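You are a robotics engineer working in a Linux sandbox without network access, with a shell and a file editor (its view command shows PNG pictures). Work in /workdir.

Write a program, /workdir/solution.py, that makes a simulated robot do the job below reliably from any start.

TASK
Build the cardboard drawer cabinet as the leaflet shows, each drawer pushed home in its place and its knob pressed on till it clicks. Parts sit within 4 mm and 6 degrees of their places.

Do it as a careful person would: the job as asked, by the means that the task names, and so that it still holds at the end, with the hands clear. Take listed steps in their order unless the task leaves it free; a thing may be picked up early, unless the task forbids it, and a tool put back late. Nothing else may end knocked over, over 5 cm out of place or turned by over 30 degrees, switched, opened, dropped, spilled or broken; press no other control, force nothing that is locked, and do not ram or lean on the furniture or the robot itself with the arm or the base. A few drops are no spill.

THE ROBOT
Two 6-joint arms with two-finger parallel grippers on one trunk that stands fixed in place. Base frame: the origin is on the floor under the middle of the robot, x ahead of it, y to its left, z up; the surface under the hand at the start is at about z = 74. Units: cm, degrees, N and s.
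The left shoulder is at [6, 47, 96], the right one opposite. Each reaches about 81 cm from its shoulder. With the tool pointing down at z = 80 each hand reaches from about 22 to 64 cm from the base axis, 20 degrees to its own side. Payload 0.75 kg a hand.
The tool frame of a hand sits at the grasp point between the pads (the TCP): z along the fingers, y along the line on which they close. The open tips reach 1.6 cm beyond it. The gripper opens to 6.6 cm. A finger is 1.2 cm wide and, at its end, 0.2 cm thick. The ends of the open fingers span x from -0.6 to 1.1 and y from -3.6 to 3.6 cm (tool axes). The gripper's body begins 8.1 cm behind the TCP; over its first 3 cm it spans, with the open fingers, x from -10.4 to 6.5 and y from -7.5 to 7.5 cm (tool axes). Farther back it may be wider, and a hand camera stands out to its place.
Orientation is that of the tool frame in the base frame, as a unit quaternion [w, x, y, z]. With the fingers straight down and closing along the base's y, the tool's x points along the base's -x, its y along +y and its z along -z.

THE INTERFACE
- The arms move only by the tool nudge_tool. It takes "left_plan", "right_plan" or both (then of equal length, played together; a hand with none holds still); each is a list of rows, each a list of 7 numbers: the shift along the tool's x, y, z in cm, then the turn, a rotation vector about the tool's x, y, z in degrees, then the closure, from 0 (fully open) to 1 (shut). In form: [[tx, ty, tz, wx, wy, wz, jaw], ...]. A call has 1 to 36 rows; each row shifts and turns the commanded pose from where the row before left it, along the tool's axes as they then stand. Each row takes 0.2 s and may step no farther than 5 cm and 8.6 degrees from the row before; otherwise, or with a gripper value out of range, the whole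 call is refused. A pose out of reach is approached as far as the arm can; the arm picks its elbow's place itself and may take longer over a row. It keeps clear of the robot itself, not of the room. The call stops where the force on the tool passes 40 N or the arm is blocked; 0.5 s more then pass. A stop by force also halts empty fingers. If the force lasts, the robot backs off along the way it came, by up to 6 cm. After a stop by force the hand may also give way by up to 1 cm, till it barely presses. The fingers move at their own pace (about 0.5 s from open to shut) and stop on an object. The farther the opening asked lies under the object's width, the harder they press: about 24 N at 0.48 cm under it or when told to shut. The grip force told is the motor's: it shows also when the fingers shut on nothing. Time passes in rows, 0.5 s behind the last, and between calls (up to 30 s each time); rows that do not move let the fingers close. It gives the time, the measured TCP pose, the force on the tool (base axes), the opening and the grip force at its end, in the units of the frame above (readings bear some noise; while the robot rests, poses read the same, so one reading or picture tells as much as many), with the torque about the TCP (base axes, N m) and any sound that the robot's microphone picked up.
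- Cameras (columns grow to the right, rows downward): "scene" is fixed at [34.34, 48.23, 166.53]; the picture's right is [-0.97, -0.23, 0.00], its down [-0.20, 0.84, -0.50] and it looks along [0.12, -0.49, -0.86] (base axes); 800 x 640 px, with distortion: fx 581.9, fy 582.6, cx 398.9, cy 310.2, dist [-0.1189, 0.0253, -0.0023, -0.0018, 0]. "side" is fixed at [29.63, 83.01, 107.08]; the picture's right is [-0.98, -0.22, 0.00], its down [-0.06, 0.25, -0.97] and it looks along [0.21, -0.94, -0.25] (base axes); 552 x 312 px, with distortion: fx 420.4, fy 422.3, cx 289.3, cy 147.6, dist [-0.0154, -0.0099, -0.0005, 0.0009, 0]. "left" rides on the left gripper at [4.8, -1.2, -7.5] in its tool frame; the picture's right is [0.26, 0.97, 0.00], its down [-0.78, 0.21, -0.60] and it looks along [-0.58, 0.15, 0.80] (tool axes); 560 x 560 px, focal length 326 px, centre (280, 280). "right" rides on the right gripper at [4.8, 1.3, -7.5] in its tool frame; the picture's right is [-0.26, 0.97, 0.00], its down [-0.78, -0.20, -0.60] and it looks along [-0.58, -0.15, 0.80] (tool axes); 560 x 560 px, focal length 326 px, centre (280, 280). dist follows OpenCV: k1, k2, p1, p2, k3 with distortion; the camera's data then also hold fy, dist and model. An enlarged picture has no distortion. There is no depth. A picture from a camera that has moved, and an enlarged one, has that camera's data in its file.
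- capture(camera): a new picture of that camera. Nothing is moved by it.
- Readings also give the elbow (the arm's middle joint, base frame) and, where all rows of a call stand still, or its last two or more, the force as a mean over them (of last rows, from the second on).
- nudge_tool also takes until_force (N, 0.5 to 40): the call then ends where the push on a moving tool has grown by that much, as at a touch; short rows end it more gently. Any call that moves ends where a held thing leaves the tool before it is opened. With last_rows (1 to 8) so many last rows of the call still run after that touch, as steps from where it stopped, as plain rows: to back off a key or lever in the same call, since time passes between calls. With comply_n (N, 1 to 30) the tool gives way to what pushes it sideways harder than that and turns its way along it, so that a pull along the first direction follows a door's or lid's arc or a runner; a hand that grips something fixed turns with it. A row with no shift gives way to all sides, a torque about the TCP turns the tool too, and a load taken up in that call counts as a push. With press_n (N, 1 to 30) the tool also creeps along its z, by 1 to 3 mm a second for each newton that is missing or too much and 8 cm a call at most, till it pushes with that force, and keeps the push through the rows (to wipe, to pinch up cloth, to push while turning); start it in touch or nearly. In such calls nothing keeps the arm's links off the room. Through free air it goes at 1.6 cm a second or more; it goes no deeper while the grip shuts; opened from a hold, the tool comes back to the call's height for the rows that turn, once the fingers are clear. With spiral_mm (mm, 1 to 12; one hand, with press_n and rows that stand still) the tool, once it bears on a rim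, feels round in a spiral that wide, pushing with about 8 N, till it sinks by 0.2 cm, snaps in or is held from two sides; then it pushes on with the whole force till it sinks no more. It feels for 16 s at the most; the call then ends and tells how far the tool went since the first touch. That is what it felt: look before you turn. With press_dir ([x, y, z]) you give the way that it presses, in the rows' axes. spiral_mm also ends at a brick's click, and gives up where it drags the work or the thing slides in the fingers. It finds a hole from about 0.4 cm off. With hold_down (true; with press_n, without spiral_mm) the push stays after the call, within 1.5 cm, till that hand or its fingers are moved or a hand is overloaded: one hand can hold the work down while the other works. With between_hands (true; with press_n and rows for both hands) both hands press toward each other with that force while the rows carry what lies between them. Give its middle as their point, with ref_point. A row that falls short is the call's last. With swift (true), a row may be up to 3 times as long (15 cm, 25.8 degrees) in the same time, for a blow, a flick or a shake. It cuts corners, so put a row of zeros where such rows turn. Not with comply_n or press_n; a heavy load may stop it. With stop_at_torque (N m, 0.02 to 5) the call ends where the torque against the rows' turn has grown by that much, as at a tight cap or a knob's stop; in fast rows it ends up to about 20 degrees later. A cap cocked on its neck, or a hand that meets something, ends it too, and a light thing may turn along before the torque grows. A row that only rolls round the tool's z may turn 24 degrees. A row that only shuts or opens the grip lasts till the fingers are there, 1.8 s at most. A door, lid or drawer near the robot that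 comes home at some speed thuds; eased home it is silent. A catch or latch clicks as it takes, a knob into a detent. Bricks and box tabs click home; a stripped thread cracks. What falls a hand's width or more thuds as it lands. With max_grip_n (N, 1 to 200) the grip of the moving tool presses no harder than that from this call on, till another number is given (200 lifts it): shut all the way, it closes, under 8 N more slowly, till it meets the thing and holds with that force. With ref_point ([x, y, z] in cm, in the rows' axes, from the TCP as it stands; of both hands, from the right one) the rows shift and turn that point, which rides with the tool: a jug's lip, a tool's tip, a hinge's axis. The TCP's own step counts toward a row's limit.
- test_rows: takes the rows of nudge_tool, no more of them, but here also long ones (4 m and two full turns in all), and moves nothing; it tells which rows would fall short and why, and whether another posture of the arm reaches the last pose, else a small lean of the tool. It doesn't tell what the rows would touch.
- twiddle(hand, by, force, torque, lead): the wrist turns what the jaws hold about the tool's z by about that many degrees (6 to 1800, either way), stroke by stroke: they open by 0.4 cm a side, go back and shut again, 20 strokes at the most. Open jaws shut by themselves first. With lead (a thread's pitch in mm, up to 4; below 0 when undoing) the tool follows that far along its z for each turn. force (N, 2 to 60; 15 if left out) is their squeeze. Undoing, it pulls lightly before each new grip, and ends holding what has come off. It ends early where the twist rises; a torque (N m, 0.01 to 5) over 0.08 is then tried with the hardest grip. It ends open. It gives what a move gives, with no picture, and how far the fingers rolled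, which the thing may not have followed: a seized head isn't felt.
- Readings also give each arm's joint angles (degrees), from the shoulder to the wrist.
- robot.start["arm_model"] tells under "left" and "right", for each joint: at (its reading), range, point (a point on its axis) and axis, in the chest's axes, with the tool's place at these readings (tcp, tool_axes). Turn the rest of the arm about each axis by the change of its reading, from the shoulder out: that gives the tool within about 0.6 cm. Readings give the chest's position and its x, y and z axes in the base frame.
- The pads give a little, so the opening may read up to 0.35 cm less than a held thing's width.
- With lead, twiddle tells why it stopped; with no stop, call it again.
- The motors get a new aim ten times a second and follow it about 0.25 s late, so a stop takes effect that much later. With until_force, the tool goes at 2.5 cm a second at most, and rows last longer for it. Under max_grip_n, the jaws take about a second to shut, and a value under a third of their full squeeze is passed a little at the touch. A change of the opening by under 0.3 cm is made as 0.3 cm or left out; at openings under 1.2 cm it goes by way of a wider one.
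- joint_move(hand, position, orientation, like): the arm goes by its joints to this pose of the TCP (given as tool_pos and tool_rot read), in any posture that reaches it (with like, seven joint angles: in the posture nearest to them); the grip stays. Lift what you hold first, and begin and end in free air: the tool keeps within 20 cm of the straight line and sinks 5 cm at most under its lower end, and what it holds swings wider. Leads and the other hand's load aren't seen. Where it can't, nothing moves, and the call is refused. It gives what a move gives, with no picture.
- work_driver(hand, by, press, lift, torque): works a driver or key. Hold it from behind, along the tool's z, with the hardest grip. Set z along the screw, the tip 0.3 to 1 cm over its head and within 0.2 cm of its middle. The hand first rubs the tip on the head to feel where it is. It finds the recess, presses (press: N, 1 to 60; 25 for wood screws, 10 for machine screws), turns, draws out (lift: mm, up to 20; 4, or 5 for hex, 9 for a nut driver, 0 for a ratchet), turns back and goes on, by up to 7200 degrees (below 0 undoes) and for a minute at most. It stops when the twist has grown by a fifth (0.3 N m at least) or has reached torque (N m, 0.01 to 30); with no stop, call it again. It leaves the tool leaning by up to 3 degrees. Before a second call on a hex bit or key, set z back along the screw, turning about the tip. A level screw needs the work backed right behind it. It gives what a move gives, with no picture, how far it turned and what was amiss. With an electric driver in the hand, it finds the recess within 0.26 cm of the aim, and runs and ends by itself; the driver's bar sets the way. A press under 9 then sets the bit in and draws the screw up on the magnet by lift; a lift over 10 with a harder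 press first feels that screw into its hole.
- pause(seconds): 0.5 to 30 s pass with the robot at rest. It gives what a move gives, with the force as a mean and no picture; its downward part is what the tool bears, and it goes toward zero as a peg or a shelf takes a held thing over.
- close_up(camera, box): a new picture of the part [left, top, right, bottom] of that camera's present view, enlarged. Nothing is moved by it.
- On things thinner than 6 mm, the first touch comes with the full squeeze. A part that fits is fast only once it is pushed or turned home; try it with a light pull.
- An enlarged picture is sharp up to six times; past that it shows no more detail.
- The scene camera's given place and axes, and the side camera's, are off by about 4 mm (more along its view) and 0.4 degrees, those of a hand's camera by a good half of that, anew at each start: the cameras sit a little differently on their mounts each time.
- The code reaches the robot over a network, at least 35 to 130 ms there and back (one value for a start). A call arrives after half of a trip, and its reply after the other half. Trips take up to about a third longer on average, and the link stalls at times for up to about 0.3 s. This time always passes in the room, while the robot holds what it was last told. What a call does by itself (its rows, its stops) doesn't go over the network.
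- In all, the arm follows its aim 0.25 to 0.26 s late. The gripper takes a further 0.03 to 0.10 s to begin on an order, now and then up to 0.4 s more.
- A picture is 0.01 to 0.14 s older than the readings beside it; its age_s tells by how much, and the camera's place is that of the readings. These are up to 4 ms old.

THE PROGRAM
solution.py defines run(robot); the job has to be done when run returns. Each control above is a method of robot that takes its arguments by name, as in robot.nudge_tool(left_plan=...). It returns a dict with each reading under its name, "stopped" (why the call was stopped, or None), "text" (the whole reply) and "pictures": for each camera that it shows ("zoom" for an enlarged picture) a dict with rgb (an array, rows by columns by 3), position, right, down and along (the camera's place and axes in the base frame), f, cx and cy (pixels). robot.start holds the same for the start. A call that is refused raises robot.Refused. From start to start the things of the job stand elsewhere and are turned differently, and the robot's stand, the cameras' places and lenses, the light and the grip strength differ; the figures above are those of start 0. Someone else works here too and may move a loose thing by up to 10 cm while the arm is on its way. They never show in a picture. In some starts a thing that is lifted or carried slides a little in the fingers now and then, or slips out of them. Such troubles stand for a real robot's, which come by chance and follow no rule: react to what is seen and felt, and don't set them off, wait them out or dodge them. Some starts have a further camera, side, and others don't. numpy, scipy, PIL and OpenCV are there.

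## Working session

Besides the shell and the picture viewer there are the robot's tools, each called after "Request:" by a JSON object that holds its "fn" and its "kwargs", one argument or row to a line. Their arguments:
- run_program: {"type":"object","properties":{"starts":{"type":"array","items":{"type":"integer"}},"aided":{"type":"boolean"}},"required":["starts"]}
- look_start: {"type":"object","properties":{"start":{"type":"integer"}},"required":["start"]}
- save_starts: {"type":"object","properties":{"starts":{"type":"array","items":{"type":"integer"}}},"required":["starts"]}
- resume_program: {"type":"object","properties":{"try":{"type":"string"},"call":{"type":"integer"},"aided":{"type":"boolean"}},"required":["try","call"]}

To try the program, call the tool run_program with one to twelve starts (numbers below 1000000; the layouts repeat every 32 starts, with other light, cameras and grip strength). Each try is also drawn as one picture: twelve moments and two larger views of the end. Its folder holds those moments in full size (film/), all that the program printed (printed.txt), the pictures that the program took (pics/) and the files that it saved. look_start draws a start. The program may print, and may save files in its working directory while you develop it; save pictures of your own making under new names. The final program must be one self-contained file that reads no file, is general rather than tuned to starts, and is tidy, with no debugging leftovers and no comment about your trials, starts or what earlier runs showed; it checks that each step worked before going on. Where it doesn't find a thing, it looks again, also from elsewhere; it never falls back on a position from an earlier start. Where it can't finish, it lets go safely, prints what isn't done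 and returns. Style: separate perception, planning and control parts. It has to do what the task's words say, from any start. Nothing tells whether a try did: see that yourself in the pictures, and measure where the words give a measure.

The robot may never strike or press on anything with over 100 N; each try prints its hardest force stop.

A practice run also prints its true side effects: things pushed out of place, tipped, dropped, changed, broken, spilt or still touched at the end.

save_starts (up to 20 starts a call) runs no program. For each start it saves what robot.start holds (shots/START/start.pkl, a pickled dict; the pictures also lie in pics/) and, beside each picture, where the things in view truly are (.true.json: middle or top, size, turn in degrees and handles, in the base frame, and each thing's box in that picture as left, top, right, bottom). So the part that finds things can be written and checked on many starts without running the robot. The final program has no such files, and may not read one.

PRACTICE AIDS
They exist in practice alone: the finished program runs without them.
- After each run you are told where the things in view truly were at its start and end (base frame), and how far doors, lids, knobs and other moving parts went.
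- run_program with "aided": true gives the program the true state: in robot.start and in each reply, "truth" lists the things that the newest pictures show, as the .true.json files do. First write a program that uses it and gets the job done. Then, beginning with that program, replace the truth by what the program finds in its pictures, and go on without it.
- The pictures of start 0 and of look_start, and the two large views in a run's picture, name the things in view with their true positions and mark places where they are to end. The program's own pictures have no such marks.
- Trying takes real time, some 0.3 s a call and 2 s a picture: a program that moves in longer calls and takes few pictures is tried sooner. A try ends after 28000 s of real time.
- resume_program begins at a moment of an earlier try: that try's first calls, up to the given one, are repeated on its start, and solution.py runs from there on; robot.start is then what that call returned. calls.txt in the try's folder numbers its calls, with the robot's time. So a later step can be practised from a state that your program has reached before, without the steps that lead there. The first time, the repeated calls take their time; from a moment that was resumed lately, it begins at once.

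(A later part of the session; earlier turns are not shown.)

```bash
cd /workdir; cat src/e_search.py src/e2_eyes.py; cat dev/rm.py; grep -n "def upgrade" -A25 dev/hooks.py
```

```text
from d_belief import *  # dev

# =============================================================================
# Perception, part 3: the bare table
# =============================================================================


def is_teal(tones):
    return (tones[..., 1] < -0.13) & (tones[..., 1] > -0.58) & (np.abs(tones[..., 2]) < 0.2)


class Table:
    """A map of where the table's top is known to be bare."""

    CELL, CORNER, SIZE = 0.5, np.array([10.0, -80.0]), (140, 300)

    def __init__(self):
        self.cells = np.moveaxis(np.indices(self.SIZE), 0, -1) * self.CELL + self.CORNER
        self.bare = np.zeros(self.SIZE, bool)
        self.right = -60.0

    def take(self, views):
        """Marks what the views show of the table's own colour."""
        for view in views:
            points = apply(inverse(view.pose), np.pad(self.cells, ((0, 0), (0, 0), (0, 1)), constant_values=TABLE_TOP))
            pixels = view.project(points).astype(np.float32)
            seen = is_teal(cv2.remap(view.level(0), pixels, None, cv2.INTER_LINEAR)) & view.inside(pixels) & (points[..., 2] > 5)
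            self.bare |= ndimage.binary_opening(seen, iterations=2)
        self.right = min(self.right, self.cells[0, self.bare.sum(0) > 20, 1].min(initial=0))

    def clip(self, area):
        """The part of an area that lies over the table, as far as that has been seen."""
        xs, ys = self.cells[self.bare.sum(1) > 20, 0, 0], self.cells[0, self.bare.sum(0) > 8, 1]
        return np.clip(area, (xs[0] - 1, ys[0] - 1), (xs[-1] + 1, ys[-1] + 1)) if len(xs) and len(ys) else area

    def uncover(self, shape, T):
        """Takes the table to be bare under a part that rests on it, and in the shade along its sides."""
        under = self.footprint(shape, T)
        self.bare |= ndimage.binary_dilation(under, iterations=5) & ndimage.binary_closing(self.bare | under, iterations=4)

    def index(self, points):
        return tuple(np.clip(np.rint((points[..., :2] - self.CORNER) / self.CELL).astype(int), 0, np.array(self.SIZE) - 1).T)

    def is_bare(self, points):
        return self.bare[self.index(points)]

    def footprint(self, shape, T):
        mask = np.zeros(self.SIZE, np.uint8)
        cv2.fillConvexPoly(mask, cv2.convexHull(np.column_stack(self.index(apply(T, shape.vertices))[::-1]).astype(np.int32)), 1)
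        return mask > 0

    def relief(self, bodies):
        """For each cell how high the bodies reach over it."""
        heights, eye = np.full(self.SIZE, TABLE_TOP), np.array([45.0, 0.0, 2000.0])
        for shape, T in bodies:
            under = self.footprint(shape, T)
            rays = np.pad(self.cells[under], ((0, 0), (0, 1)), constant_values=TABLE_TOP) - eye
            heights[under] = np.maximum(heights[under], eye[2] + rays[:, 2] * shape.cast(apply(inverse(T), eye), rays @ T[:3, :3])[0])
        return ndimage.grey_dilation(heights, size=2)

    def room_at(self, obstacles):
        """For each cell how far it is from anything but bare table."""
        free = self.bare.copy()
        for shape, T in obstacles:
            free &= ~self.footprint(shape, T)
        return ndimage.distance_transform_edt(free) * self.CELL

    def free_spots(self, room, radius):
        """A few spots within reach that are well apart, the roomiest first."""
        good = (room > radius) & (self.cells[..., 0] < 62) & (np.abs(self.cells[..., 1]) < 55)
        spots = []
        for spot in self.cells[good][np.argsort(-room[good], kind="stable")]:
            if all(np.linalg.norm(spot - other) > 6 for other in spots):
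                spots.append(spot)
        return spots[:14]


GOOD_SUPPORT, GOOD_COLOUR, FEWEST_POINTS = 0.3, 0.3, 20


def colour_miss(seen, paints):
    """How deep in shade a paint would be to look as bright as the seen tone, and by how many spreads its hue then differs."""
    shade = np.log(paints.mean(-1) / np.maximum(np.exp(seen[..., 0]) - 12, 4))
    wanted = shaded(paints, shade)[..., 1:]
    scatter = 0.05 + 0.04 * shade.clip(0, 1) + 0.07 * np.linalg.norm(wanted, axis=-1)
    return shade, np.linalg.norm(seen[..., 1:] - wanted, axis=-1) / scatter, scatter


def likeness(seen, paints):
    """From 0 to 1, how well tones agree with paints in any light or shade. Deep shade between brown parts makes any of them browner."""
    shade, miss, _ = colour_miss(seen, paints)
    browned = (shade > 1.2) & (paints[..., 0] > 1.2 * paints[..., 2]) & (seen[..., 1:] > 0.7 * shaded(paints, shade)[..., 1:]).all(-1)
    bell = np.exp(-0.5 * ((miss / 1.8) ** 2 + (np.minimum(shade + 0.45, 0) / 0.25) ** 2 + (np.maximum(shade - 1.9, 0) / 0.4) ** 2))
    return np.maximum(bell, 0.6 * browned)


def in_the_way(shape, T, bodies):
    """Those of the bodies (camera axes) that may show in front of, behind or beside the shape."""
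    def cone(shape, T):
        middle = apply(T, shape.middle)
        return unit(middle), math.asin(shape.radius / np.linalg.norm(middle)) if shape.radius < np.linalg.norm(middle) else math.pi

    axis, width = cone(shape, T)
    cones = [cone(*body) for body in bodies]
    return [body for body, (other, angle) in zip(bodies, cones) if math.acos(np.clip(axis @ other, -1, 1)) < width + angle + 0.03]


def colour_agreement(view, shape, T, blockers):
    """How well the picture has the shape's paints where the shape would show; the worst paint counts."""
    corners = view.project(apply(T, shape.vertices))
    low, high = corners.min(0).clip(0, view.size - 1), corners.max(0).clip(0, view.size - 1)
    pixels = np.stack(np.meshgrid(*np.linspace(low, high, 32).T), axis=-1).reshape(-1, 2)
    rays, back = view.rays(pixels), inverse(T)
    reach, plane = shape.cast(back[:3, 3], rays @ back[:3, :3].T)
    shows = np.flatnonzero(np.isfinite(reach) & shape.plain[plane])
    shows = shows[~hidden(rays[shows] * reach[shows, None], blockers)]
    if len(shows) < 8:
        return 0.5
    paints = shape.paints[plane[shows]]
    agreement = likeness(view.level(0)[tuple(pixels[shows].astype(int).T[::-1])], paints)
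    _, group, sizes = np.unique(paints[:, 1], return_inverse=True, return_counts=True)
    return float(1 - ((sizes - np.bincount(group, agreement)) / np.maximum(sizes, 25)).max())
from e1_search import *  # dev

# =============================================================================
# Perception, part 5: taking pictures and updating the belief from them
# =============================================================================

WORK_AREA = np.array([[19.0, -68.0], [71.0, 56.0]])


@dataclass
class Sight:
    """What one picture says of a thing: whether enough of it is in view, whether it is there, and the fit."""

    in_view: bool
    found: bool
    fit: Fit
    colour: float = 0.0
    surprise: float = 0.0


def agreement(sights):
    """From 0 to 1, how well a thing fits in all those pictures that it is in."""
    sights = [sight for sight in sights if sight.in_view]
    return sum(s.fit.count * s.fit.support * min(0.5 + s.colour, 1) for s in sights) / max(sum(s.fit.count for s in sights), 1)


class Eyes:
    def __init__(self, link, world):
        self.link, self.world = link, world
        self.gains = {name: [view.gains] for name, view in world.lenses.items()}
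        self.fixed = [name for name in world.cameras if name not in world.hands]
        for side in world.hands:
            self.check_fingers(self.restamp(world.lenses[side]))

    def framing(self, camera, points, margin):
        """The box round the points in the camera's picture, and its share of that picture's width; None if they are out of its sight."""
        lens, seen = self.world.lenses[camera], apply(inverse(self.world.cameras[camera].pose), points)
        pixels = lens.project_distorted(seen)
        if np.mean(lens.inside(pixels) & (seen[:, 2] > 2)) < 0.2:
            return None, 1.0
        low, high = pixels.min(0).clip(0, lens.size), pixels.max(0).clip(0, lens.size)
        share = np.clip(((high - low + 2 * margin * lens.f / seen[:, 2].mean()) / lens.size).max(), 1 / 6, 1)
        half = share * lens.size / 2
        middle = np.clip((low + high) / 2, half, lens.size - half)
        return [int(v) for v in (*np.ceil(middle - half), *np.floor(middle + half))], share

    def shoot(self, camera, points=None, margin=2.0):
        """A new view from the camera, enlarged round the points. A fixed camera gives None if they are out of its sight."""
        world = self.world
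        if camera in world.hands:
            self.link.refresh()
        box, share = (None, 1.0) if points is None else self.framing(camera, points, margin)
        if camera in world.hands and share > 0.5:
            picture = self.link.call("capture", camera=camera)["pictures"][camera]
        elif box is None:
            return None
        else:
            picture = self.link.call("close_up", camera=camera, box=box)["pictures"]["zoom"]
        view = View(picture, camera, self.gains[camera])
        for hand in world.hands.values():
            hand.catch_up()
        return self.restamp(view)

    def shots(self, cameras, things):
        """New views of the things from those of the cameras that have them in sight."""
        points = np.concatenate([apply(thing.pose, thing.shape.vertices) for thing in things])
        return list(filter(None, [self.shoot(camera, points) for camera in dict.fromkeys(cameras)]))

    def restamp(self, view):
        """Gives a view that was just taken the camera's and the arms' poses as they are now believed."""
        view.pose = self.world.cameras[view.camera].pose
        view.arms = [body for hand in self.world.hands.values() for body in hand.bodies()[: 1 if hand.side == view.camera else 4]]
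        return view

    def overview(self, cameras, area):
        """Enlarged views from fixed cameras that together cover an area of the table."""
        (x0, y0), (x1, y1) = area
        cuts = np.linspace(y0, y1, 2 + int((y1 - y0) / 44))
        tiles = [np.mgrid[x0:x1:4j, a:b:4j, TABLE_TOP : TABLE_TOP + 8 : 2j].reshape(3, -1).T for a, b in itertools.pairwise(cuts)]
        return list(filter(None, [self.shoot(camera, tile, 1.0) for camera in cameras for tile in tiles]))

    def blockers(self, view, thing):
        """All else that may hide the thing, in the camera's axes."""
        world = self.world
        others = [other for other in world.things if other is not thing]
        bodies = [(other.shape, other.pose) for other in others if not other.firm]
        back = inverse(view.pose)
        return [(shape, back @ T) for shape, T in bodies + view.arms]

    def sight(self, view, thing, doubt=None):
        """Fits the thing near where it is believed to be (within the given doubt, or the belief's), without changing the belief."""
        belief = self.world.belief
        T, slopes = belief.relative(self.world.cameras[view.camera], thing)
        doubt = (belief.doubt(slopes) if doubt is None else doubt) + carried(spread(0.06, 0.3), pose(-thing.shape.middle))
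        blockers = in_the_way(thing.shape, T, self.blockers(self.restamp(view), thing))
        fit = fit_shape(view, thing.shape, T, doubt, blockers)
        if fit.count < FEWEST_POINTS:
            return Sight(False, False, fit)
        colour = colour_agreement(view, thing.shape, fit.pose, blockers)
        return Sight(True, fit.support > GOOD_SUPPORT and (colour > GOOD_COLOUR or fit.count * (fit.support - GOOD_SUPPORT) > 25), fit, colour)

    def accept(self, view, node, fit, middle, floor=1.0, size_doubt=0.0):
        """Takes in a fit. The doubt about the apparent size, as a share, is one about the distance."""
        belief = self.world.belief
        T, slopes = belief.relative(self.world.cameras[view.camera], node)
        farther = size_doubt * np.pad(middle - inverse(T)[:3, 3], (0, 3))
        noise = floor**2 * carried(spread(0.025, 0.12), pose(-middle)) + np.outer(farther, farther)
        surprise = belief.fuse(slopes, *fit.evidence(T, noise))
        self.restamp(view)
        return surprise

    def check(self, view, thing, doubt=None):
        """Updates the belief if the thing shows where it should."""
        sight = self.sight(view, thing, doubt)
        if sight.found:
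            sight.surprise = self.accept(view, thing, sight.fit, thing.shape.middle, size_doubt=0.07 * (thing.kind is KNOB))
        return sight

    def measure(self, views, thing, leeway):
        """Updates the belief from views of one moment. If the thing fits much better elsewhere within the leeway (a covariance),
        it is taken to have moved there. Returns whether it was found, or None if it is not in view."""
        belief, before = self.world.belief, self.world.belief.save()
        sights = {view: sight for view in views if view.shows(thing) > 0.1 and (sight := self.check(view, thing)).in_view}
        if not sights:
            return None
        if agreement(sights.values()) < 0.43 or any(sight.surprise > 30 or not sight.found for sight in sights.values()):
            bar, best, believed = max(agreement(sights.values()) + 0.1, 0.42), belief.save(), thing.local
            caution = 0.006 * min(400 / sum(sight.fit.count for sight in sights.values()), 1)
            twins = [(other.shape, other.pose) for other in self.world.things if other.kind is thing.kind and other is not thing]
            for first in sorted(sights, key=lambda view: sights[view].fit.support - 0.001 * sights[view].fit.count)[:2]:
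                belief.restore(before)
                thing.loosen(leeway)
                allowed = belief.covariance[thing.columns, thing.columns] + spread(0.05, 0.3)
                again = {view: self.check(view, thing) for view in sorted(sights, key=lambda view: view is not first)}
                again[first] = self.sight(first, thing) if len(again) > 1 else again[first]
                step = step_between(believed, thing.local)
                if agreement(again.values()) > bar + caution * min(step @ np.linalg.solve(allowed, step), 30) and has_room(thing.kind, thing.pose, twins):
                    bar, best, sights = agreement(again.values()), belief.save(), again
            belief.restore(best)
        found = any(sight.found for sight in sights.values())
        if found and not thing.certain and self.tell_apart(thing, {view: sight.fit for view, sight in sights.items() if sight.fit.support > 0.18}):
            sights = {view: self.check(view, thing) for view in sights}
        return found and agreement(sights.values()) > GOOD_SUPPORT - 0.03

    def tell_apart(self, thing, fits):
        """Weighs the fits in some views against the thing's look-alikes; returns whether it took one of these to be better.
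        Only its underside tells for sure which way round the roof is."""
        kind, shape, leads = thing.kind, thing.shape, 0.0
        doubt = carried(spread(0.15, 1.5), pose(-shape.middle))
        for view, fit in fits.items():
            blockers = in_the_way(shape, fit.pose, self.blockers(self.restamp(view), thing))
            merits = np.array([fit_shape(view, shape, fit.pose @ move, doubt, blockers).merit for move in [np.eye(4), *kind.lookalikes]])
            leads += merits[1:] - merits[0]
        clear = min(1.1 * shape.radius, 7.0)
        shown = kind is not ROOF or any(unit(inverse(fit.pose)[:3, 3]) @ kind.telling > 0.2 for fit in fits.values())
        thing.certain = shown and abs(max(leads)) > clear
        if max(leads) > 0.6 * clear:
            thing.shift_by(kind.lookalikes[np.argmax(leads)], doubt)
        return max(leads) > 0.6 * clear

    def check_fingers(self, view):
        """Learns from the open fingers how the hand's camera sits."""
        hand = self.world.hands[view.camera]
        T, slopes = self.world.belief.relative(self.world.cameras[view.camera], hand)
        fit = fit_shape(view, Shape(finger_tips(hand.arm.opening)), T, self.world.belief.doubt(slopes) + spread(0.03, 0.1))
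        if fit.support > 0.35:
            self.accept(view, hand, fit, FINGERTIP, 2.0)

    def look_for(self, models, views, area):
        """Searches the views for the models and adds what is found to the world."""
        world = self.world
        for view in views:
            view.pose = world.cameras[view.camera].pose if view.camera in self.fixed else view.pose
        search = Search(views, world.table, world.obstacles() + world.phantoms, world.last_seen)
        for group in ([model for model in models if model is not KNOB], [model for model in models if model is KNOB]):
            for find in search.find_all(group, *world.table.clip(area)):
                for kind, T in RACKED if find.model is RACK else [(find.model, np.eye(4))]:
                    thing = self.adopt(kind, find.pose @ T, carried(find.covariance, T), find.margin, views)
                    thing.slot = (kind, T) if find.model is RACK else None

    def find_rack(self, panels, views, area):
        """Searches the views for all of the panels at once, as they stand in their holders."""
        find = Search(views, self.world.table, self.world.obstacles(panels) + self.world.phantoms).find(Rack([panel.slot for panel in panels]), *area)
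        for panel in panels if find is not None else ():
            T = find.pose @ panel.slot[1]
            panel.reset(None, T, resting_doubt(panel.kind, T, 0.4, 1.5, 0.2, 1.0))

    def find_cabinet(self, views, area):
        """Searches the views for the plinth with all that is built on it; it is taken not to have been turned round."""
        plinth = self.world.plinth
        parts = [plinth, *self.world.built()]
        model = Model("cabinet", [solid.placed(inverse(plinth.pose) @ part.pose) for part in parts for solid in part.kind.shape.solids], [Z])
        find = Search(views, self.world.table, self.world.obstacles(parts)).find(model, *area)
        if find is not None:
            across = find.pose[:3, 0] * np.sign(find.pose[:3, 0] @ plinth.pose[:3, 0])
            T = flat_pose(*find.pose[:2, 3], TABLE_TOP, heading(across))
            plinth.reset(None, T, resting_doubt(PLINTH, T, 0.6, 2.0))

    def adopt(self, kind, T, covariance, margin, views):
        """Adds a part that was found. What fixed cameras alone have seen of it shares their error."""
        near = covariance + carried(spread(0.15, 1.0), pose(-kind.shape.middle))
        fixed = all(view.camera in self.fixed for view in views)
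        if kind is PLINTH:
            T, near = flat_pose(*T[:2, 3], TABLE_TOP, heading(T[:3, 0])), resting_doubt(kind, T, 0.6, 1.5)
        thing = self.world.add(kind, T, near + resting_doubt(kind, T, 2.0 if fixed else 0.3, 1.0))
        thing.certain = not kind.lookalikes or (margin > min(4 * kind.shape.radius, 14) and kind is not ROOF)
        for view in views if fixed else ():
            self.check(view, thing, near)
        return thing
"""replay a saved measure: rm.py run file"""
import sys,glob,json; sys.path.insert(0,'/workdir/dev'); sys.path.insert(0,'/workdir/src')
import hooks, l_job as M, numpy as np, cv2
def pics(run): return [p for p in sorted(glob.glob('/workdir/runs/%s/pics/*.png'%run),key=lambda p:int(p.split('/')[-1].split('_')[0])) if '/000_' not in p]
def restore(run,f,first=1):
    f=glob.glob('/workdir/runs/%s/m/%s*'%(run,f))[0]
    eyes,views,thing,lw=hooks.load(M,None,f); P=pics(run)
    for v in views: v.rgb=np.ascontiguousarray(cv2.imread(P[v.n-first])[:,:,::-1])
    return eyes,views,thing,lw
169:def upgrade(M,job):
170-    import collections
171-    w=job.world
172-    job.__dict__.setdefault('touch_ups',collections.Counter()); w.__dict__.setdefault('phantoms',[])
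173-    w.last_seen={k:(v if np.ndim(v)==2 else M.pose(v)) for k,v in w.last_seen.items()}
174-    for h in w.hands.values(): h.__dict__.setdefault('barred',[]); h.__dict__.setdefault('secure',True)
175-    for t in w.belief.members:
176-        if isinstance(t,M.Thing): t.__dict__.setdefault('slot',None); t.__dict__.setdefault('fumbles',0); t.__dict__.setdefault('give',0.0)
177-    return job
```

```bash
cd /workdir; cat src/d_belief.py src/j_scout.py
```

```text
from c_edges import *  # dev

# =============================================================================
# Perception, part 2: one Kalman filter for the robot's errors and all poses
# =============================================================================


def spread(shifts, degrees):
    """A covariance of steps from standard deviations in cm and degrees (one number or three each)."""
    return np.diag(np.concatenate([np.broadcast_to(shifts, 3), np.broadcast_to(degrees, 3) * DEG]) ** 2)


def carried(covariance, T):
    """A covariance of steps along the axes of A, as one along the axes of A @ T."""
    return step_map(T) @ covariance @ step_map(T).T


class Belief:
    """The joint covariance of small corrections to all members; each member has six."""

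    def __init__(self):
        self.members, self.covariance = [], np.zeros((0, 0))

    def enrol(self, member):
        self.members.append(member)
        self.covariance = np.pad(self.covariance, (0, 6))
        return slice(len(self.covariance) - 6, len(self.covariance))

    def restart(self, columns, covariance):
        self.fade(columns, 0.0, covariance)

    def fade(self, columns, kept, added):
        self.covariance[columns] *= kept
        self.covariance[:, columns] *= kept
        self.covariance[columns, columns] += added

    def save(self):
        return self.covariance.copy(), [dict(vars(member)) for member in self.members]

    def restore(self, saved):
        self.covariance = saved[0].copy()
        for member, values in zip(self.members, saved[1]):
            vars(member).update(values)

    def relative(self, observer, target):
        """The target's pose in the observer's axes, and how the corrections step it."""
        (A, slopes_a), (B, slopes_b) = observer.locate(), target.locate()
        T = inverse(A) @ B
        return T, slopes_b - step_map(T) @ slopes_a

    def doubt(self, slopes):
        return slopes @ self.covariance @ slopes.T

    def fuse(self, slopes, information, pull):
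        """Takes in evidence on a step (its information and its pull at zero); surprising evidence counts less."""
        doubt = self.doubt(slopes)
        surprise = pull @ np.linalg.pinv(information + information @ doubt @ information, 1e-9, hermitian=True) @ pull
        weight = min(1.0, 16 / max(surprise, 1e-9)) ** 2
        gain = self.covariance @ slopes.T @ np.linalg.inv(np.eye(6) + weight * information @ doubt) * weight
        self.covariance -= gain @ information @ slopes @ self.covariance
        self.covariance = (self.covariance + self.covariance.T) / 2
        for member, step in zip(self.members, (gain @ pull).reshape(-1, 6)):
            member.correct(step)
        return surprise


class Node:
    """Something with an uncertain pose in the axes of its parent (None for the base frame)."""

    def __init__(self, belief, parent, local, covariance):
        self.belief, self.columns = belief, belief.enrol(self)
        self.reset(parent, local, covariance)

    def reset(self, parent, local, covariance):
        self.parent, self.local = parent, local
        self.belief.restart(self.columns, covariance)

    def loosen(self, covariance):
        self.belief.fade(self.columns, 1.0, covariance)

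    def correct(self, step):
        self.local = moved(self.local, step)

    def locate(self):
        slopes = np.zeros((6, len(self.belief.covariance)))
        slopes[:, self.columns] = np.eye(6)
        if self.parent is None:
            return self.local, slopes
        T, above = self.parent.locate()
        return T @ self.local, slopes + step_map(self.local) @ above

    @property
    def pose(self):
        return self.local if self.parent is None else self.parent.pose @ self.local


class Linkage:
    """Where an arm's joints put its tool, given that each of them reads wrong by an unknown angle."""

    def __init__(self, belief, arm):
        self.belief, self.arm, self.columns = belief, arm, belief.enrol(self)
        self.offsets = np.zeros(6)
        belief.restart(self.columns, np.diag(np.array([0.9, 0.6, 0.6, 1.8, 1.0, 3.5]) ** 2) * DEG**2)

    def correct(self, step):
        self.offsets = self.offsets + step

    def locate(self):
        slopes = np.zeros((6, len(self.belief.covariance)))
        slopes[:, self.columns] = self.arm.kinematics.jacobian(self.arm.q + self.offsets)
        return self.pose, slopes

    @property
    def pose(self):
        return self.arm.kinematics.tool(self.arm.q + self.offsets)


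class Hand(Node):
    """The true tool frame. Beyond the joints' offsets it wanders a little as the arm moves.
    Under an opening of slack the load is no longer held securely. Barred are postures that the arm would not take."""

    WANDER = spread(0.13, 0.3)

    def __init__(self, belief, arm):
        super().__init__(belief, Linkage(belief, arm), np.eye(4), self.WANDER)
        self.arm, self.side, self.last = arm, arm.side, arm.q
        self.load, self.grasp, self.slack, self.secure, self.barred = None, None, 0.0, True, []

    def catch_up(self):
        travel, self.last = np.abs(self.arm.q - self.last).sum(), self.arm.q
        kept = math.exp(-travel / (90 * DEG))
        self.local = blend(np.eye(4), self.local, kept)
        self.belief.fade(self.columns, kept, (1 - kept**2) * self.WANDER)
        self.belief.fade(self.parent.columns, 1.0, np.eye(6) * min(travel, 2.0) * (0.015 * DEG) ** 2)

    @property
    def angles(self):
        return self.arm.q + self.parent.offsets

    def reading_for(self, T, like):
        """What the joints have to read for the true tool to be at T."""
        return self.arm.kinematics.nearest(T @ inverse(self.local), like + self.parent.offsets) - self.parent.offsets

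    @property
    def load_points(self):
        """Points all over what it holds, in the tool's axes."""
        return () if self.load is None else apply(self.load.local, self.load.kind.points)

    def bodies(self):
        return self.arm.kinematics.bodies(self.angles, self.arm.opening)


class Thing(Node):
    """A part of the kit. It lies loose, is held (its parent is a hand) or is built in (it has a place, and its parent is what it sits on).
    A firm part is measured as a piece of its parent's shape. Misses are looks in a row, and fumbles are grips, that did not find it.
    Give is how far a hand may brush the surroundings of a part that lies awkwardly."""

    def __init__(self, belief, kind, T, covariance):
        super().__init__(belief, None, T, covariance)
        self.kind, self.shape, self.place, self.firm = kind, kind.shape, None, False
        self.certain, self.slot, self.misses, self.fumbles, self.give = True, None, 0, 0, 0.0

    def shift_by(self, move, added):
        """Takes the thing to lie at a pose that is given in its own axes."""
        self.reset(self.parent, self.local @ move, carried(self.belief.covariance[self.columns, self.columns], move) + added)

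    def detach(self, parent, covariance):
        """Leaves the thing where it is, but from now on with another parent."""
        self.reset(parent, self.pose if parent is None else inverse(parent.pose) @ self.pose, covariance)

    @property
    def middle(self):
        return apply(self.pose, self.shape.middle)

    @property
    def loose(self):
        return self.place is None and not isinstance(self.parent, Hand)


def resting_doubt(kind, T, sideways, yaw, height=0.05, tilt=0.3):
    """The covariance for a part that rests at T."""
    level = pose(apply(T, kind.shape.middle))
    return carried(spread((sideways, sideways, height), (tilt, tilt, yaw)), inverse(level) @ T)


def grip_doubt(thing, slide, swing, skew=0.8):
    """The covariance for a held part: it may slide and swing between the pads, but hardly skew."""
    return carried(spread((slide, 0.04, slide), (skew, swing, skew)), pose(-FINGERTIP) @ thing.local)


def play_of(thing):
    """The covariance for a part in its place: the back can lean in its slot, and the others can slide."""
    if thing.kind is BACK:
        return carried(spread((0.05, 0.02, 0.01), (2.5, 0.03, 0.1)), shift(0, -BACK_LINE, -LOWER_FLOOR) @ thing.local)
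    if thing.kind in (DECK, ROOF):
        return spread((0.05, 0.2, 0.02), (0.1, 0.1, 0.2))
    return carried(spread((0.1, 0.25, 0.02), (0.1, 0.1, 1.0)), pose(-thing.shape.middle))


def leeway_of(thing):
    """How far a part may have been pushed in its place; the deck and the roof give way with the back."""
    return 4 * play_of(thing) + spread((0, 0.7 * (thing.kind in (DECK, ROOF)), 0), 0)


def offset_of(thing):
    """How far a part's middle lies from its place."""
    return ((thing.local - thing.place.pose) @ pose(thing.shape.middle))[:3, 3]


def protrusion(drawer):
    """How far a drawer stands out, together with the part that it sits on."""
    return -offset_of(drawer)[1] - (min(offset_of(drawer.parent)[1], 0) if drawer.parent.place else 0)


class World:
    """All that is believed: hands, cameras, parts and the table."""

    def __init__(self, arms, start):
        self.belief = Belief()
        self.hands = {side: Hand(self.belief, arm) for side, arm in arms.items()}
        self.cameras, self.mounts, self.lenses = {}, {}, {}
        for name, picture in start["pictures"].items():
            view = self.lenses[name] = View(picture, name, [])
            if name in self.hands:
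                self.mounts[name] = inverse(arms[name].read) @ view.given
                self.cameras[name] = Node(self.belief, self.hands[name], self.mounts[name], spread((0.17, 0.17, 0.25), 0.3))
            else:
                self.cameras[name] = Node(self.belief, None, view.given, spread((0.45, 0.45, 0.9), 0.45))
        self.things, self.plinth, self.table = [], None, None
        self.last_seen, self.lost, self.phantoms = {}, [], []

    def add(self, kind, T, covariance):
        self.things.append(Thing(self.belief, kind, T, covariance))
        if kind is PLINTH:
            self.plinth = self.things[-1]
        return self.things[-1]

    def forget(self, thing):
        """Drops a part that is not where it was believed to be. What only looks like it there is a phantom."""
        self.last_seen.setdefault(thing.kind, thing.pose)
        if thing.fumbles > 1:
            self.phantoms.append((thing.shape, thing.pose))
        if isinstance(thing.parent, Hand):
            thing.parent.load = None
        self.things.remove(thing)
        self.lost.append(thing.kind)

    def loose(self, kind=None):
        return [thing for thing in self.things if thing.loose and kind in (None, thing.kind)]

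    def held(self):
        return [hand.load for hand in self.hands.values() if hand.load is not None]

    def missing(self):
        """The kinds of all parts whose whereabouts are not known."""
        kinds = [PLINTH] + [place.kind for place in LEAFLET]
        for thing in self.things:
            kinds.remove(thing.kind)
        return kinds

    def built(self):
        return [thing for thing in self.things if thing.place is not None]

    def frame(self):
        """The parts of the cabinet's frame that can move a little on the plinth."""
        return [thing for thing in self.built() if thing.kind in (BACK, DECK, ROOF)]

    def landmarks(self):
        """Points that move if the cabinet is shoved or racked."""
        corners = apply(self.plinth.pose, np.array([10 * X, -10 * X]))
        return np.vstack([corners, *(thing.middle for thing in self.frame() if thing.kind is not BACK)])

    def racking(self):
        """How far the roof lies off its place."""
        roof = self.part_at("roof")
        return 0.0 if roof is None else np.linalg.norm(offset_of(roof)[:2])

    def part_at(self, name):
        return next((thing for thing in self.built() if thing.place.name == name), None)

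    def host_of(self, place):
        return self.plinth if place.host is None else self.part_at(place.host.name)

    def firm_on(self, host):
        return [thing for thing in self.things if thing.firm and thing.parent is host]

    def rebuild(self):
        """Gives each part the shape that it makes with the firm parts on it."""
        for host in self.things:
            firm = [solid.placed(thing.local) for thing in self.firm_on(host) for solid in thing.shape.solids]
            host.shape = Shape(host.kind.shape.solids + firm) if firm else host.kind.shape

    def jostle(self, things):
        """Allows for the cabinet having been touched: it may have slid, and its frame and these parts may have moved within their play."""
        self.plinth.loosen(resting_doubt(PLINTH, self.plinth.pose, 0.1, 0.5, 0, 0))
        for thing in self.built():
            if thing in self.frame() or thing in things:
                thing.reset(thing.parent, thing.local, play_of(thing))

    def obstacles(self, without=()):
        """Each part's own shape and pose."""
        return [(thing.kind.shape, thing.pose) for thing in self.things if thing not in without]
from i_motion import *  # dev

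# =============================================================================
# Control, part 3: taking the cameras round to find the parts
# =============================================================================

SPOTS = np.array([(x, y, TRAY_TOP + 1) for x in (32, 46, 60) for y in range(-52, 50, 16)])


def shifting_leeway(thing):
    """How far a resting part may have been nudged; one in its holder hardly moves by itself."""
    if thing.slot:
        return resting_doubt(thing.kind, thing.pose, 0.5, 3, 0.3, 3)
    return resting_doubt(thing.kind, thing.pose, 1.0, 7, *((0.02, 0.1) if thing.kind is PLINTH else (0.3, 3)))


class Scout:
    def __init__(self, world, eyes, planner, motion):
        self.world, self.eyes, self.planner, self.motion = world, eyes, planner, motion

    def survey(self):
        """Finds the parts, and learns on them how the arms and cameras truly stand."""
        world, eyes = self.world, self.eyes
        self.clear_view()
        tiles = eyes.overview(["scene"], WORK_AREA)
        world.table.take(tiles)
        eyes.look_for([model for model in self.sought() if model not in (WALL, BACK, KNOB)], tiles, WORK_AREA)
        if world.plinth is None:
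            self.hunt(PLINTH)
        self.review(eyes.shots(eyes.fixed, [world.plinth]), [world.plinth])
        views = [view for hand in world.hands.values() for view in self.tour(hand)]
        for view in tiles:
            view.pose = world.cameras[view.camera].pose
        world.table = Table()
        world.table.take(tiles + views)
        for thing in world.loose():
            if thing.misses and thing is not world.plinth and not thing.slot:
                world.forget(thing)
        eyes.look_for(self.sought(), tiles + views, WORK_AREA)
        world.lost = [kind for kind in world.missing() if kind is not KNOB]

    def sought(self):
        """The models of what is missing. As long as no panel is known, they are looked for as they stand in their rack."""
        missing = self.world.missing()
        return [RACK] + [kind for kind in missing if kind not in (WALL, BACK)] if missing.count(WALL) + missing.count(BACK) == len(RACKED) else missing

    def tour(self, hand):
        """Views of all that lies on the hand's side of the table; while parts are missing, of all that is not bare there."""
        world, views, visited = self.world, self.calibrate(hand), [self.world.plinth.middle]
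        waiting = [thing for thing in world.loose() if thing is not world.plinth and self.nearer_hand(thing.middle) is hand]
        while waiting:
            visited.append(np.mean([thing.middle for thing in waiting if np.linalg.norm(thing.middle - waiting[0].middle) < 17], axis=0))
            waiting = [thing for thing in waiting[1:] if np.linalg.norm(thing.middle - visited[-1]) > 12]
            views += self.visit(visited[-1])
        for spot in SPOTS if set(world.missing()) - {KNOB} or any(thing.misses for thing in world.loose()) else ():
            covered = not world.table.is_bare(spot + np.mgrid[-4:4:3j, -4:4:3j, 0:0:1j].reshape(3, -1).T).mean() > 0.6
            if covered and self.nearer_hand(spot) is hand and np.linalg.norm(spot - visited, axis=1).min() > 12:
                visited.append(spot)
                views += self.visit(spot)
        self.motion.park(hand)
        return views

    def clear_view(self):
        for hand in self.world.hands.values():
            self.motion.park(hand)

    def nearer_hand(self, point):
        return self.world.hands["left" if point[1] > 0 else "right"]

    def calibrate(self, hand):
        """Looks at the plinth from three sides."""
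        plinth, views = self.world.plinth, []
        toward = heading(hand.arm.kinematics.shoulder - plinth.middle)
        for distance, azimuths, elevations in ((26, (-20, 0, 20), (50, 60)), (19, (50, 70), (45, 60)), (22, (-50, -70), (45, 60))):
            angles = self.planner.viewpoint(hand, plinth.middle, distance, [toward + a for a in azimuths], elevations)
            if angles is not None:
                self.motion.go(hand, angles)
                views.append(self.eyes.shoot(hand.side))
                self.review(views[-1:], [plinth])
        return views

    def visit(self, spot):
        """The view (if there is one) of a spot from an empty hand; what is known to lie there is checked."""
        first = self.nearer_hand(spot)
        for hand in (first, self.planner.other(first)):
            angles = self.planner.viewpoint(hand, spot, 27, elevations=(50, 65, 80)) if hand.load is None else None
            if angles is not None:
                self.motion.go(hand, angles, FULL_OPENING)
                views = [self.eyes.shoot(hand.side)]
                self.review(views, self.around(spot, 18))
                return views
        return []

    def around(self, point, radius):
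        """The loose parts near a point, the nearest first."""
        gaps = {thing: np.linalg.norm(thing.middle - point) - 0.5 * thing.shape.radius for thing in self.world.loose()}
        return sorted((thing for thing in gaps if gaps[thing] < radius), key=gaps.get)

    def review(self, views, things):
        """Measures resting parts and counts how often in a row each was not there."""
        for thing in things:
            found = self.eyes.measure(views, thing, shifting_leeway(thing))
            thing.misses = 0 if found else thing.misses + (found is not None)

    def make_sure(self):
        """Takes another look at parts that were not where they were believed to be, and searches for those that are gone."""
        world = self.world
        if world.plinth.misses and world.plinth.loose:
            self.find_cabinet()
        if any(thing.misses and thing.slot for thing in world.loose()):
            self.find_rack()
        for thing in world.loose():
            if (thing.misses or thing.fumbles > 1) and thing is not world.plinth:
                self.visit(thing.middle)
                if max(thing.misses - bool(thing.slot), thing.fumbles) > 1:
                    world.forget(thing)
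        while world.lost:
            if (kind := world.lost.pop()) in world.missing():
                self.hunt(kind)

    def find_cabinet(self):
        plinth = self.world.plinth
        self.clear_view()
        area = np.clip(plinth.middle[:2] + [[-24], [24]], *WORK_AREA)
        self.eyes.find_cabinet(self.eyes.overview(["scene"], area), area)
        self.review(self.eyes.shots(self.eyes.fixed, [plinth]), [plinth])
        self.visit(plinth.middle)
        if plinth.misses:
            raise Setback("the cabinet is nowhere to be seen")

    def find_rack(self):
        """Looks for the rack anew, for its tray may have been moved."""
        panels = [thing for thing in self.world.loose() if thing.slot]
        middle = np.mean([panel.middle for panel in panels], axis=0)
        self.clear_view()
        area = np.clip(middle[:2] + [[-18], [18]], *WORK_AREA)
        tiles = self.eyes.overview(["scene"], area)
        misses = [min(panel.misses, 1) for panel in panels]
        views = self.visit(middle)
        self.eyes.find_rack(panels, tiles + views, area)
        for panel, count in zip(panels, misses):
            panel.misses = count

    def hunt(self, kind):
        """Searches for a missing part: first near where it was last seen, from afar and then with the hands' cameras."""
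        world, eyes = self.world, self.eyes
        wanted = world.missing().count(kind)
        near = apply(world.last_seen[kind], kind.shape.middle) if kind in world.last_seen else None

        def found(views, area):
            eyes.look_for([RACK] if RACK in self.sought() and kind in (WALL, BACK) else [kind] * (wanted if kind is KNOB else 1), views, area)
            return world.missing().count(kind) < wanted

        self.clear_view()
        for area in [WORK_AREA] if near is None else [np.clip(near[:2] + [[-16], [16]], *WORK_AREA), WORK_AREA]:
            tiles = eyes.overview(["scene"], area)
            self.review(tiles, world.loose())
            if found(tiles, area):
                return
        for spot in sorted(SPOTS, key=lambda spot: np.linalg.norm(spot - (SPOTS.mean(0) if near is None else near))):
            views = self.visit(spot)
            if views and found(views + tiles, np.clip(spot[:2] + [[-14], [14]], *WORK_AREA)):
                return
        world.phantoms.clear()
        raise Setback(f"the {kind.name} is nowhere to be seen")
```

```bash
cd /workdir; cat src/k_skills.py src/l_job.py
```

```text
from j_scout import *  # dev

# =============================================================================
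# Control, part 4: picking, handing over and putting down, by sight
# =============================================================================


class Handling:
    def __init__(self, world, eyes, planner, motion, scout):
        self.world, self.eyes, self.planner, self.motion, self.scout = world, eyes, planner, motion, scout

    def measure_load(self, hand, views):
        return self.eyes.measure(views, hand.load, grip_doubt(hand.load, 0.5, 9, 2))

    def study_load(self, hand, cameras=()):
        """Measures how the part now lies in the fingers, and makes sure that it is there."""
        thing = hand.load
        thing.loosen(grip_doubt(thing, 0.08, 1.0, 0.4))
        if self.measure_load(hand, self.eyes.shots([hand.side, *cameras], [thing])):
            return
        views, believed = self.eyes.shots([hand.side, *self.eyes.fixed], [thing]), self.world.belief.save()
        for swing in (0, 25, -25, 50, -50, 75, -75):
            thing.local = pose(FINGERTIP) @ turn(Y, swing) @ pose(-FINGERTIP) @ thing.local
            if self.measure_load(hand, views):
                return
            self.world.belief.restore(believed)
        if hand.slack < EMPTY:
            self.world.forget(thing)
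        raise Setback(f"the {thing.kind.name} is not to be seen in the {hand.side} hand")

    def close_on(self, hand, thing, grasp):
        """Shuts the fingers on the part, which is the hand's load from then on."""
        self.motion.grip(hand, 0.0, max_grip_n=grasp.squeeze)
        met = hand.arm.opening
        if not grasp.width - 0.3 < met < grasp.width + 0.3:
            if thing.loose:
                thing.misses, thing.fumbles = 1, thing.fumbles + (met < EMPTY)
            self.motion.grip(hand, max(grasp.opening, min(met + 0.8, FULL_OPENING)))
            self.back_off(hand)
            raise Setback(f"the {hand.side} hand shut to {met:.1f} cm on the {thing.kind.name}")
        off = step_between(hand.pose, thing.pose @ grasp.pose)
        thing.reset(hand, moved(np.eye(4), off * [1, 0, 1, 0, 1, 0]) @ inverse(grasp.pose), np.zeros((6, 6)))
        thing.loosen(grip_doubt(thing, 0.15, 1.2))
        thing.slot, thing.fumbles, thing.give = None, 0, 0.0
        hand.load, hand.grasp, hand.slack, hand.secure = thing, grasp, max(met - 0.9, 0.4 * met), True
        if thing.kind not in self.world.missing():
            self.world.last_seen.pop(thing.kind, None)
        hand.arm.friction.upset()

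    def let_go(self, hand):
        hand.load = None
        self.motion.grip(hand, hand.grasp.opening)
        hand.arm.friction.upset()

    def back_off(self, hand, distance=HOVER):
        self.motion.glide(hand, hand.pose @ shift(z=-distance), free=False)

    def take_hold(self, thing, stroke):
        """Brings the hand to the grasp, looking again on the way, and shuts it. Returns the stroke as it has turned out."""
        hand, grasp, world = stroke.hand, stroke.grasp, self.world
        self.motion.make_room(stroke, apply(inverse(grasp.pose), thing.kind.points))
        self.motion.go(hand, stroke.angles[0], grasp.opening)
        for before, distance, within in ((HOVER - 0.1, 2.5, 0.15), (2.5, 0.0, 0.12)):
            neighbours = [other for other in self.scout.around(thing.middle, 8) if other is not thing]
            self.scout.review([self.eyes.shoot(hand.side)], [thing, *neighbours[:3]])
            shifted, turned = gap_between(stroke.part @ grasp.pose, thing.pose @ grasp.pose)
            stroke = next(picks(hand, thing.kind, thing.pose, world.obstacles([thing]), world.table, [grasp], thing.give + 0.05), None)
            if thing.misses or stroke is None or shifted > 1.5 or turned > 15:
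                thing.misses = max(thing.misses, 1)
                self.back_off(hand, HOVER - before)
                raise Setback(f"the {thing.kind.name} does not lie as it seemed to")
            self.motion.reach(hand, thing.pose @ grasp.pose @ shift(z=-distance), within)
        self.close_on(hand, thing, grasp)
        return stroke

    def pick(self, thing, stroke):
        hand, lift = stroke.hand, self.take_hold(thing, stroke).lift + 0.5 * (thing.kind is PLINTH)
        self.motion.glide(hand, lifted(hand.pose, lift * Z), pace=0.25)
        self.study_load(hand)

    def tow(self, thing, stroke, T):
        """Slides a part over the table to T."""
        hand, start = self.take_hold(thing, stroke).hand, thing.pose
        self.motion.glide(hand, lifted(hand.pose, (T - start)[:3, 3] * [1, 1, 0]), pace=0.15, free=False)
        self.motion.relax(hand)
        self.leave_on_table(hand, lifted(T, (thing.pose - T)[:3, 3] * [1, 1, 0]))

    def tell_direction(self, hand):
        """Shows a part that may be the wrong way round to the fixed cameras, till it is clear."""
        self.motion.park(self.planner.other(hand))
        for camera in self.eyes.fixed:
            angles = None if hand.load.certain else self.planner.showing(hand, camera)
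            if angles is not None:
                self.motion.go(hand, angles)
                self.study_load(hand, [camera])

    def hand_over(self, thing, giving, taking):
        giver, taker, grasp = giving.hand, taking.hand, taking.grasp
        self.motion.go(giver, giving.angles[1])
        self.study_load(giver, ["scene"])
        way = np.array([taker.arm.kinematics.nearest(thing.pose @ grasp.pose @ shift(z=-back), q) for back, q in zip((HOVER + 1, 0), taking.angles)])
        room = Room(self.world.obstacles([thing]), self.world.table)
        if not np.isfinite(strain(taker, way)).all() or room.clearance(arm_balls(taker, way, grasp.opening)).min() < 0.6:
            raise Setback(f"the {thing.kind.name} has moved in the fingers")
        self.motion.go(taker, way[0], grasp.opening)
        for distance, within in ((3.0, 0.15), (0.0, 0.1)):
            if not self.measure_load(giver, [self.eyes.shoot(taker.side)]):
                raise Setback(f"the {taker.side} hand does not see the {thing.kind.name}")
            self.motion.reach(taker, thing.pose @ grasp.pose @ shift(z=-distance), within)
        self.close_on(taker, thing, grasp)
        self.let_go(giver)
        self.back_off(giver, HOVER + 1)
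        self.study_load(taker, [giver.side])
        self.motion.park(giver)

    def put_down(self, thing, stroke):
        hand = stroke.hand
        self.motion.make_room(stroke, hand.load_points)
        self.motion.go(hand, stroke.angles[2])
        self.study_load(hand, self.eyes.fixed)
        T = stroke.part @ inverse(thing.local)
        self.motion.reach(hand, lifted(T, (0, 0, 1.2)), 0.2)
        self.motion.glide(hand, lifted(T, (0, 0, -0.25)), pace=0.1, free=False)
        self.leave_on_table(hand, stroke.part)

    def leave_on_table(self, hand, T):
        thing = hand.load
        self.let_go(hand)
        thing.reset(None, T, resting_doubt(thing.kind, T, 0.4, 2.5, 0.02, 0.1))
        self.back_off(hand)
        self.scout.review(self.eyes.shots([hand.side, "scene"], [thing]), [thing])

    def empty_hands(self, but=None):
        for hand in self.world.hands.values():
            if hand.load is not None and not (hand.load.kind is but and hand.secure):
                self.set_aside(hand)

    def set_aside(self, hand):
        """Puts what the hand holds on a free piece of the table."""
        thing = hand.load
        step = self.planner.aside(thing.kind, hand, replace(hand.grasp, pose=inverse(thing.local)), self.world.obstacles([thing]))
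        if step is None:
            raise Setback(f"there is nowhere to put the {thing.kind.name}")
        self.put_down(thing, step.strokes[0])

    def clear_way(self, thing, place, grasps=None):
        """Moves aside the loose parts that hinder the thing's way into its place."""
        for other in self.planner.hindrances(thing, place, grasps):
            self.empty_hands()
            stroke = self.planner.best_pick(other)
            if stroke is None:
                other.misses, other.give = other.misses + 1, min(other.give + 0.2, 0.6)
                raise Setback(f"the {other.kind.name} cannot be taken out of the way")
            self.pick(other, stroke)
            self.set_aside(stroke.hand)
from k2_fitting import *  # dev

# =============================================================================
# The job
# =============================================================================

ATTEMPTS, CHECK = 14, "check the cabinet"


@dataclass
class Task:
    """A piece of the work; a touch-up has a patience, the most tries in a row."""

    name: str
    action: object
    patience: int = None


class Job:
    def __init__(self, robot):
        link = self.link = Link(robot)
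        world = self.world = World(link.arms, robot.start)
        world.table = Table()
        self.eyes, self.planner = Eyes(link, world), Planner(world)
        self.motion = Motion(world, self.planner)
        self.scout = Scout(world, self.eyes, self.planner, self.motion)
        self.skills = Skills(world, self.eyes, self.planner, self.motion, self.scout)
        self.shunned, self.tries, self.touch_ups = [], collections.Counter(), collections.Counter()
        self.surveyed, self.tows, self.site, self.checked = False, 0, None, False

    def survey(self):
        self.scout.survey()
        self.surveyed = True

    def carry(self, thing, plan):
        """Follows the route that plan() gives, planned anew after each step, up to its last stroke, which it returns."""
        for _ in range(8):
            if not (thing.loose or thing.certain):
                self.skills.tell_direction(thing.parent)
            route = plan()
            if route is None:
                thing.misses, thing.give = thing.misses + thing.loose, min(thing.give + 0.2, 0.6)
                raise Setback(f"there is no way to move the {thing.kind.name}")
            action, strokes = route[0].action, route[0].strokes
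            if action == "fit":
                return strokes[0]
            with self.blaming(strokes[-1].grasp):
                if action == "pick":
                    self.skills.pick(thing, *strokes)
                elif action == "hand over":
                    self.skills.hand_over(thing, *strokes)
                else:
                    self.skills.put_down(thing, strokes[0])
        raise Setback(f"the {thing.kind.name} gets nowhere")

    @contextlib.contextmanager
    def blaming(self, grasp):
        """If what is done within fails, the grasp is less likely to be chosen again."""
        self.shunned.append(grasp)
        yield
        self.shunned.pop()

    def set_plinth(self):
        plinth = self.world.plinth
        if plinth.loose and self.tows < 2 and (tow := choose_tow(self.world)):
            self.skills.tow(plinth, *tow)
            self.tows += 1
        site = choose_site(self.world, self.planner)
        if site is None:
            raise Setback("there is no room to build in")
        if not plinth.loose or gap_between(site, plinth.pose)[0] > 1e-3:
            self.skills.put_down(plinth, self.carry(plinth, lambda: self.planner.route_to_rest(plinth, site, self.shunned)))
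        self.site = site

    def part_for(self, place):
        """The part that is in a hand already, else the nearest one that can be brought to the place."""
        world = self.world
        self.skills.empty_hands(but=place.kind)
        if world.held():
            return world.held()[0]
        if not world.loose(place.kind):
            self.scout.hunt(place.kind)
        parts = sorted(world.loose(place.kind), key=lambda thing: np.linalg.norm(thing.middle - world.plinth.middle))
        return next((thing for thing in parts[:-1] if self.planner.route_to_place(thing, place, self.shunned)), parts[-1])

    def fill(self, place):
        host = self.world.host_of(place)
        if place.kind is KNOB and protrusion(host) > 1.0:
            self.skills.empty_hands()
            self.skills.push_home(host)
        thing = self.part_for(place)
        self.skills.clear_way(thing, place)
        stroke = self.carry(thing, lambda: self.planner.route_to_place(thing, place, self.shunned))
        with self.blaming(stroke.hand.grasp):
            self.skills.fit(thing, place, stroke)
        self.touch_ups.clear()

    def check(self):
        self.skills.look_over()
        self.checked = True
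        del self.touch_ups[CHECK]

    def tasks(self):
        """What is still to be done as things now stand, the most pressing first."""
        world, skills, tasks = self.world, self.skills, []
        if not self.surveyed:
            return [Task("find the parts", self.survey), Task("build the cabinet", None)]
        if self.site is None or (not world.built() and gap_between(self.site, world.plinth.pose)[0] > 3):
            tasks.append(Task("set out the plinth", self.set_plinth))
        empty = [place for place in LEAFLET if world.part_at(place.name) is None]
        patience = 3 if empty else 6
        if not (empty or self.checked):
            tasks.append(Task(CHECK, self.check, patience))
        if world.racking() > (MOST_RACKING if world.held() else 0.25 if not empty else 0.35 if empty[0].kind is DRAWERS["blue"] else 0.55):
            tasks.append(Task("straighten the cabinet", functools.partial(skills.straighten, world.part_at("roof")), 6))
        for thing in () if world.held() else world.built():
            if thing.kind in DRAWERS.values() and protrusion(thing) > HOME:
                tasks.append(Task(f"push the {thing.place.name} home", functools.partial(skills.push_home, thing), patience))
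        return tasks + [Task(f"fit the {place.name}", functools.partial(self.fill, place)) for place in empty]

    def work(self):
        """Does one task after the other. A touch-up that keeps failing is left till another part is in; any other task that does ends the work."""
        while task := next((task for task in self.tasks() if task.patience is None or self.touch_ups[task.name] < task.patience), None):
            if task.patience is None and self.tries[task.name] == ATTEMPTS:
                break
            (self.tries if task.patience is None else self.touch_ups)[task.name] += 1
            self.attempt(task.name, task.action)

    def attempt(self, name, action):
        self.checked = False
        try:
            if self.surveyed:
                self.scout.make_sure()
            action()
        except (Setback, self.link.robot.Refused) as setback:
            print(f"Could not {name} this time: {setback}")

    def wind_up(self):
        """Leaves the hands empty and clear, and says what is not done."""
        for hand in self.world.hands.values():
            with contextlib.suppress(Setback):
                if hand.load is not None:
                    self.skills.set_aside(hand)
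            with contextlib.suppress(Setback):
                self.motion.park(hand)
        undone = [task.name for task in self.tasks()]
        print("Not done: " + ", ".join(undone) if undone else "The cabinet is built.")


def run(robot):
    job = Job(robot)
    job.work()
    job.wind_up()
```

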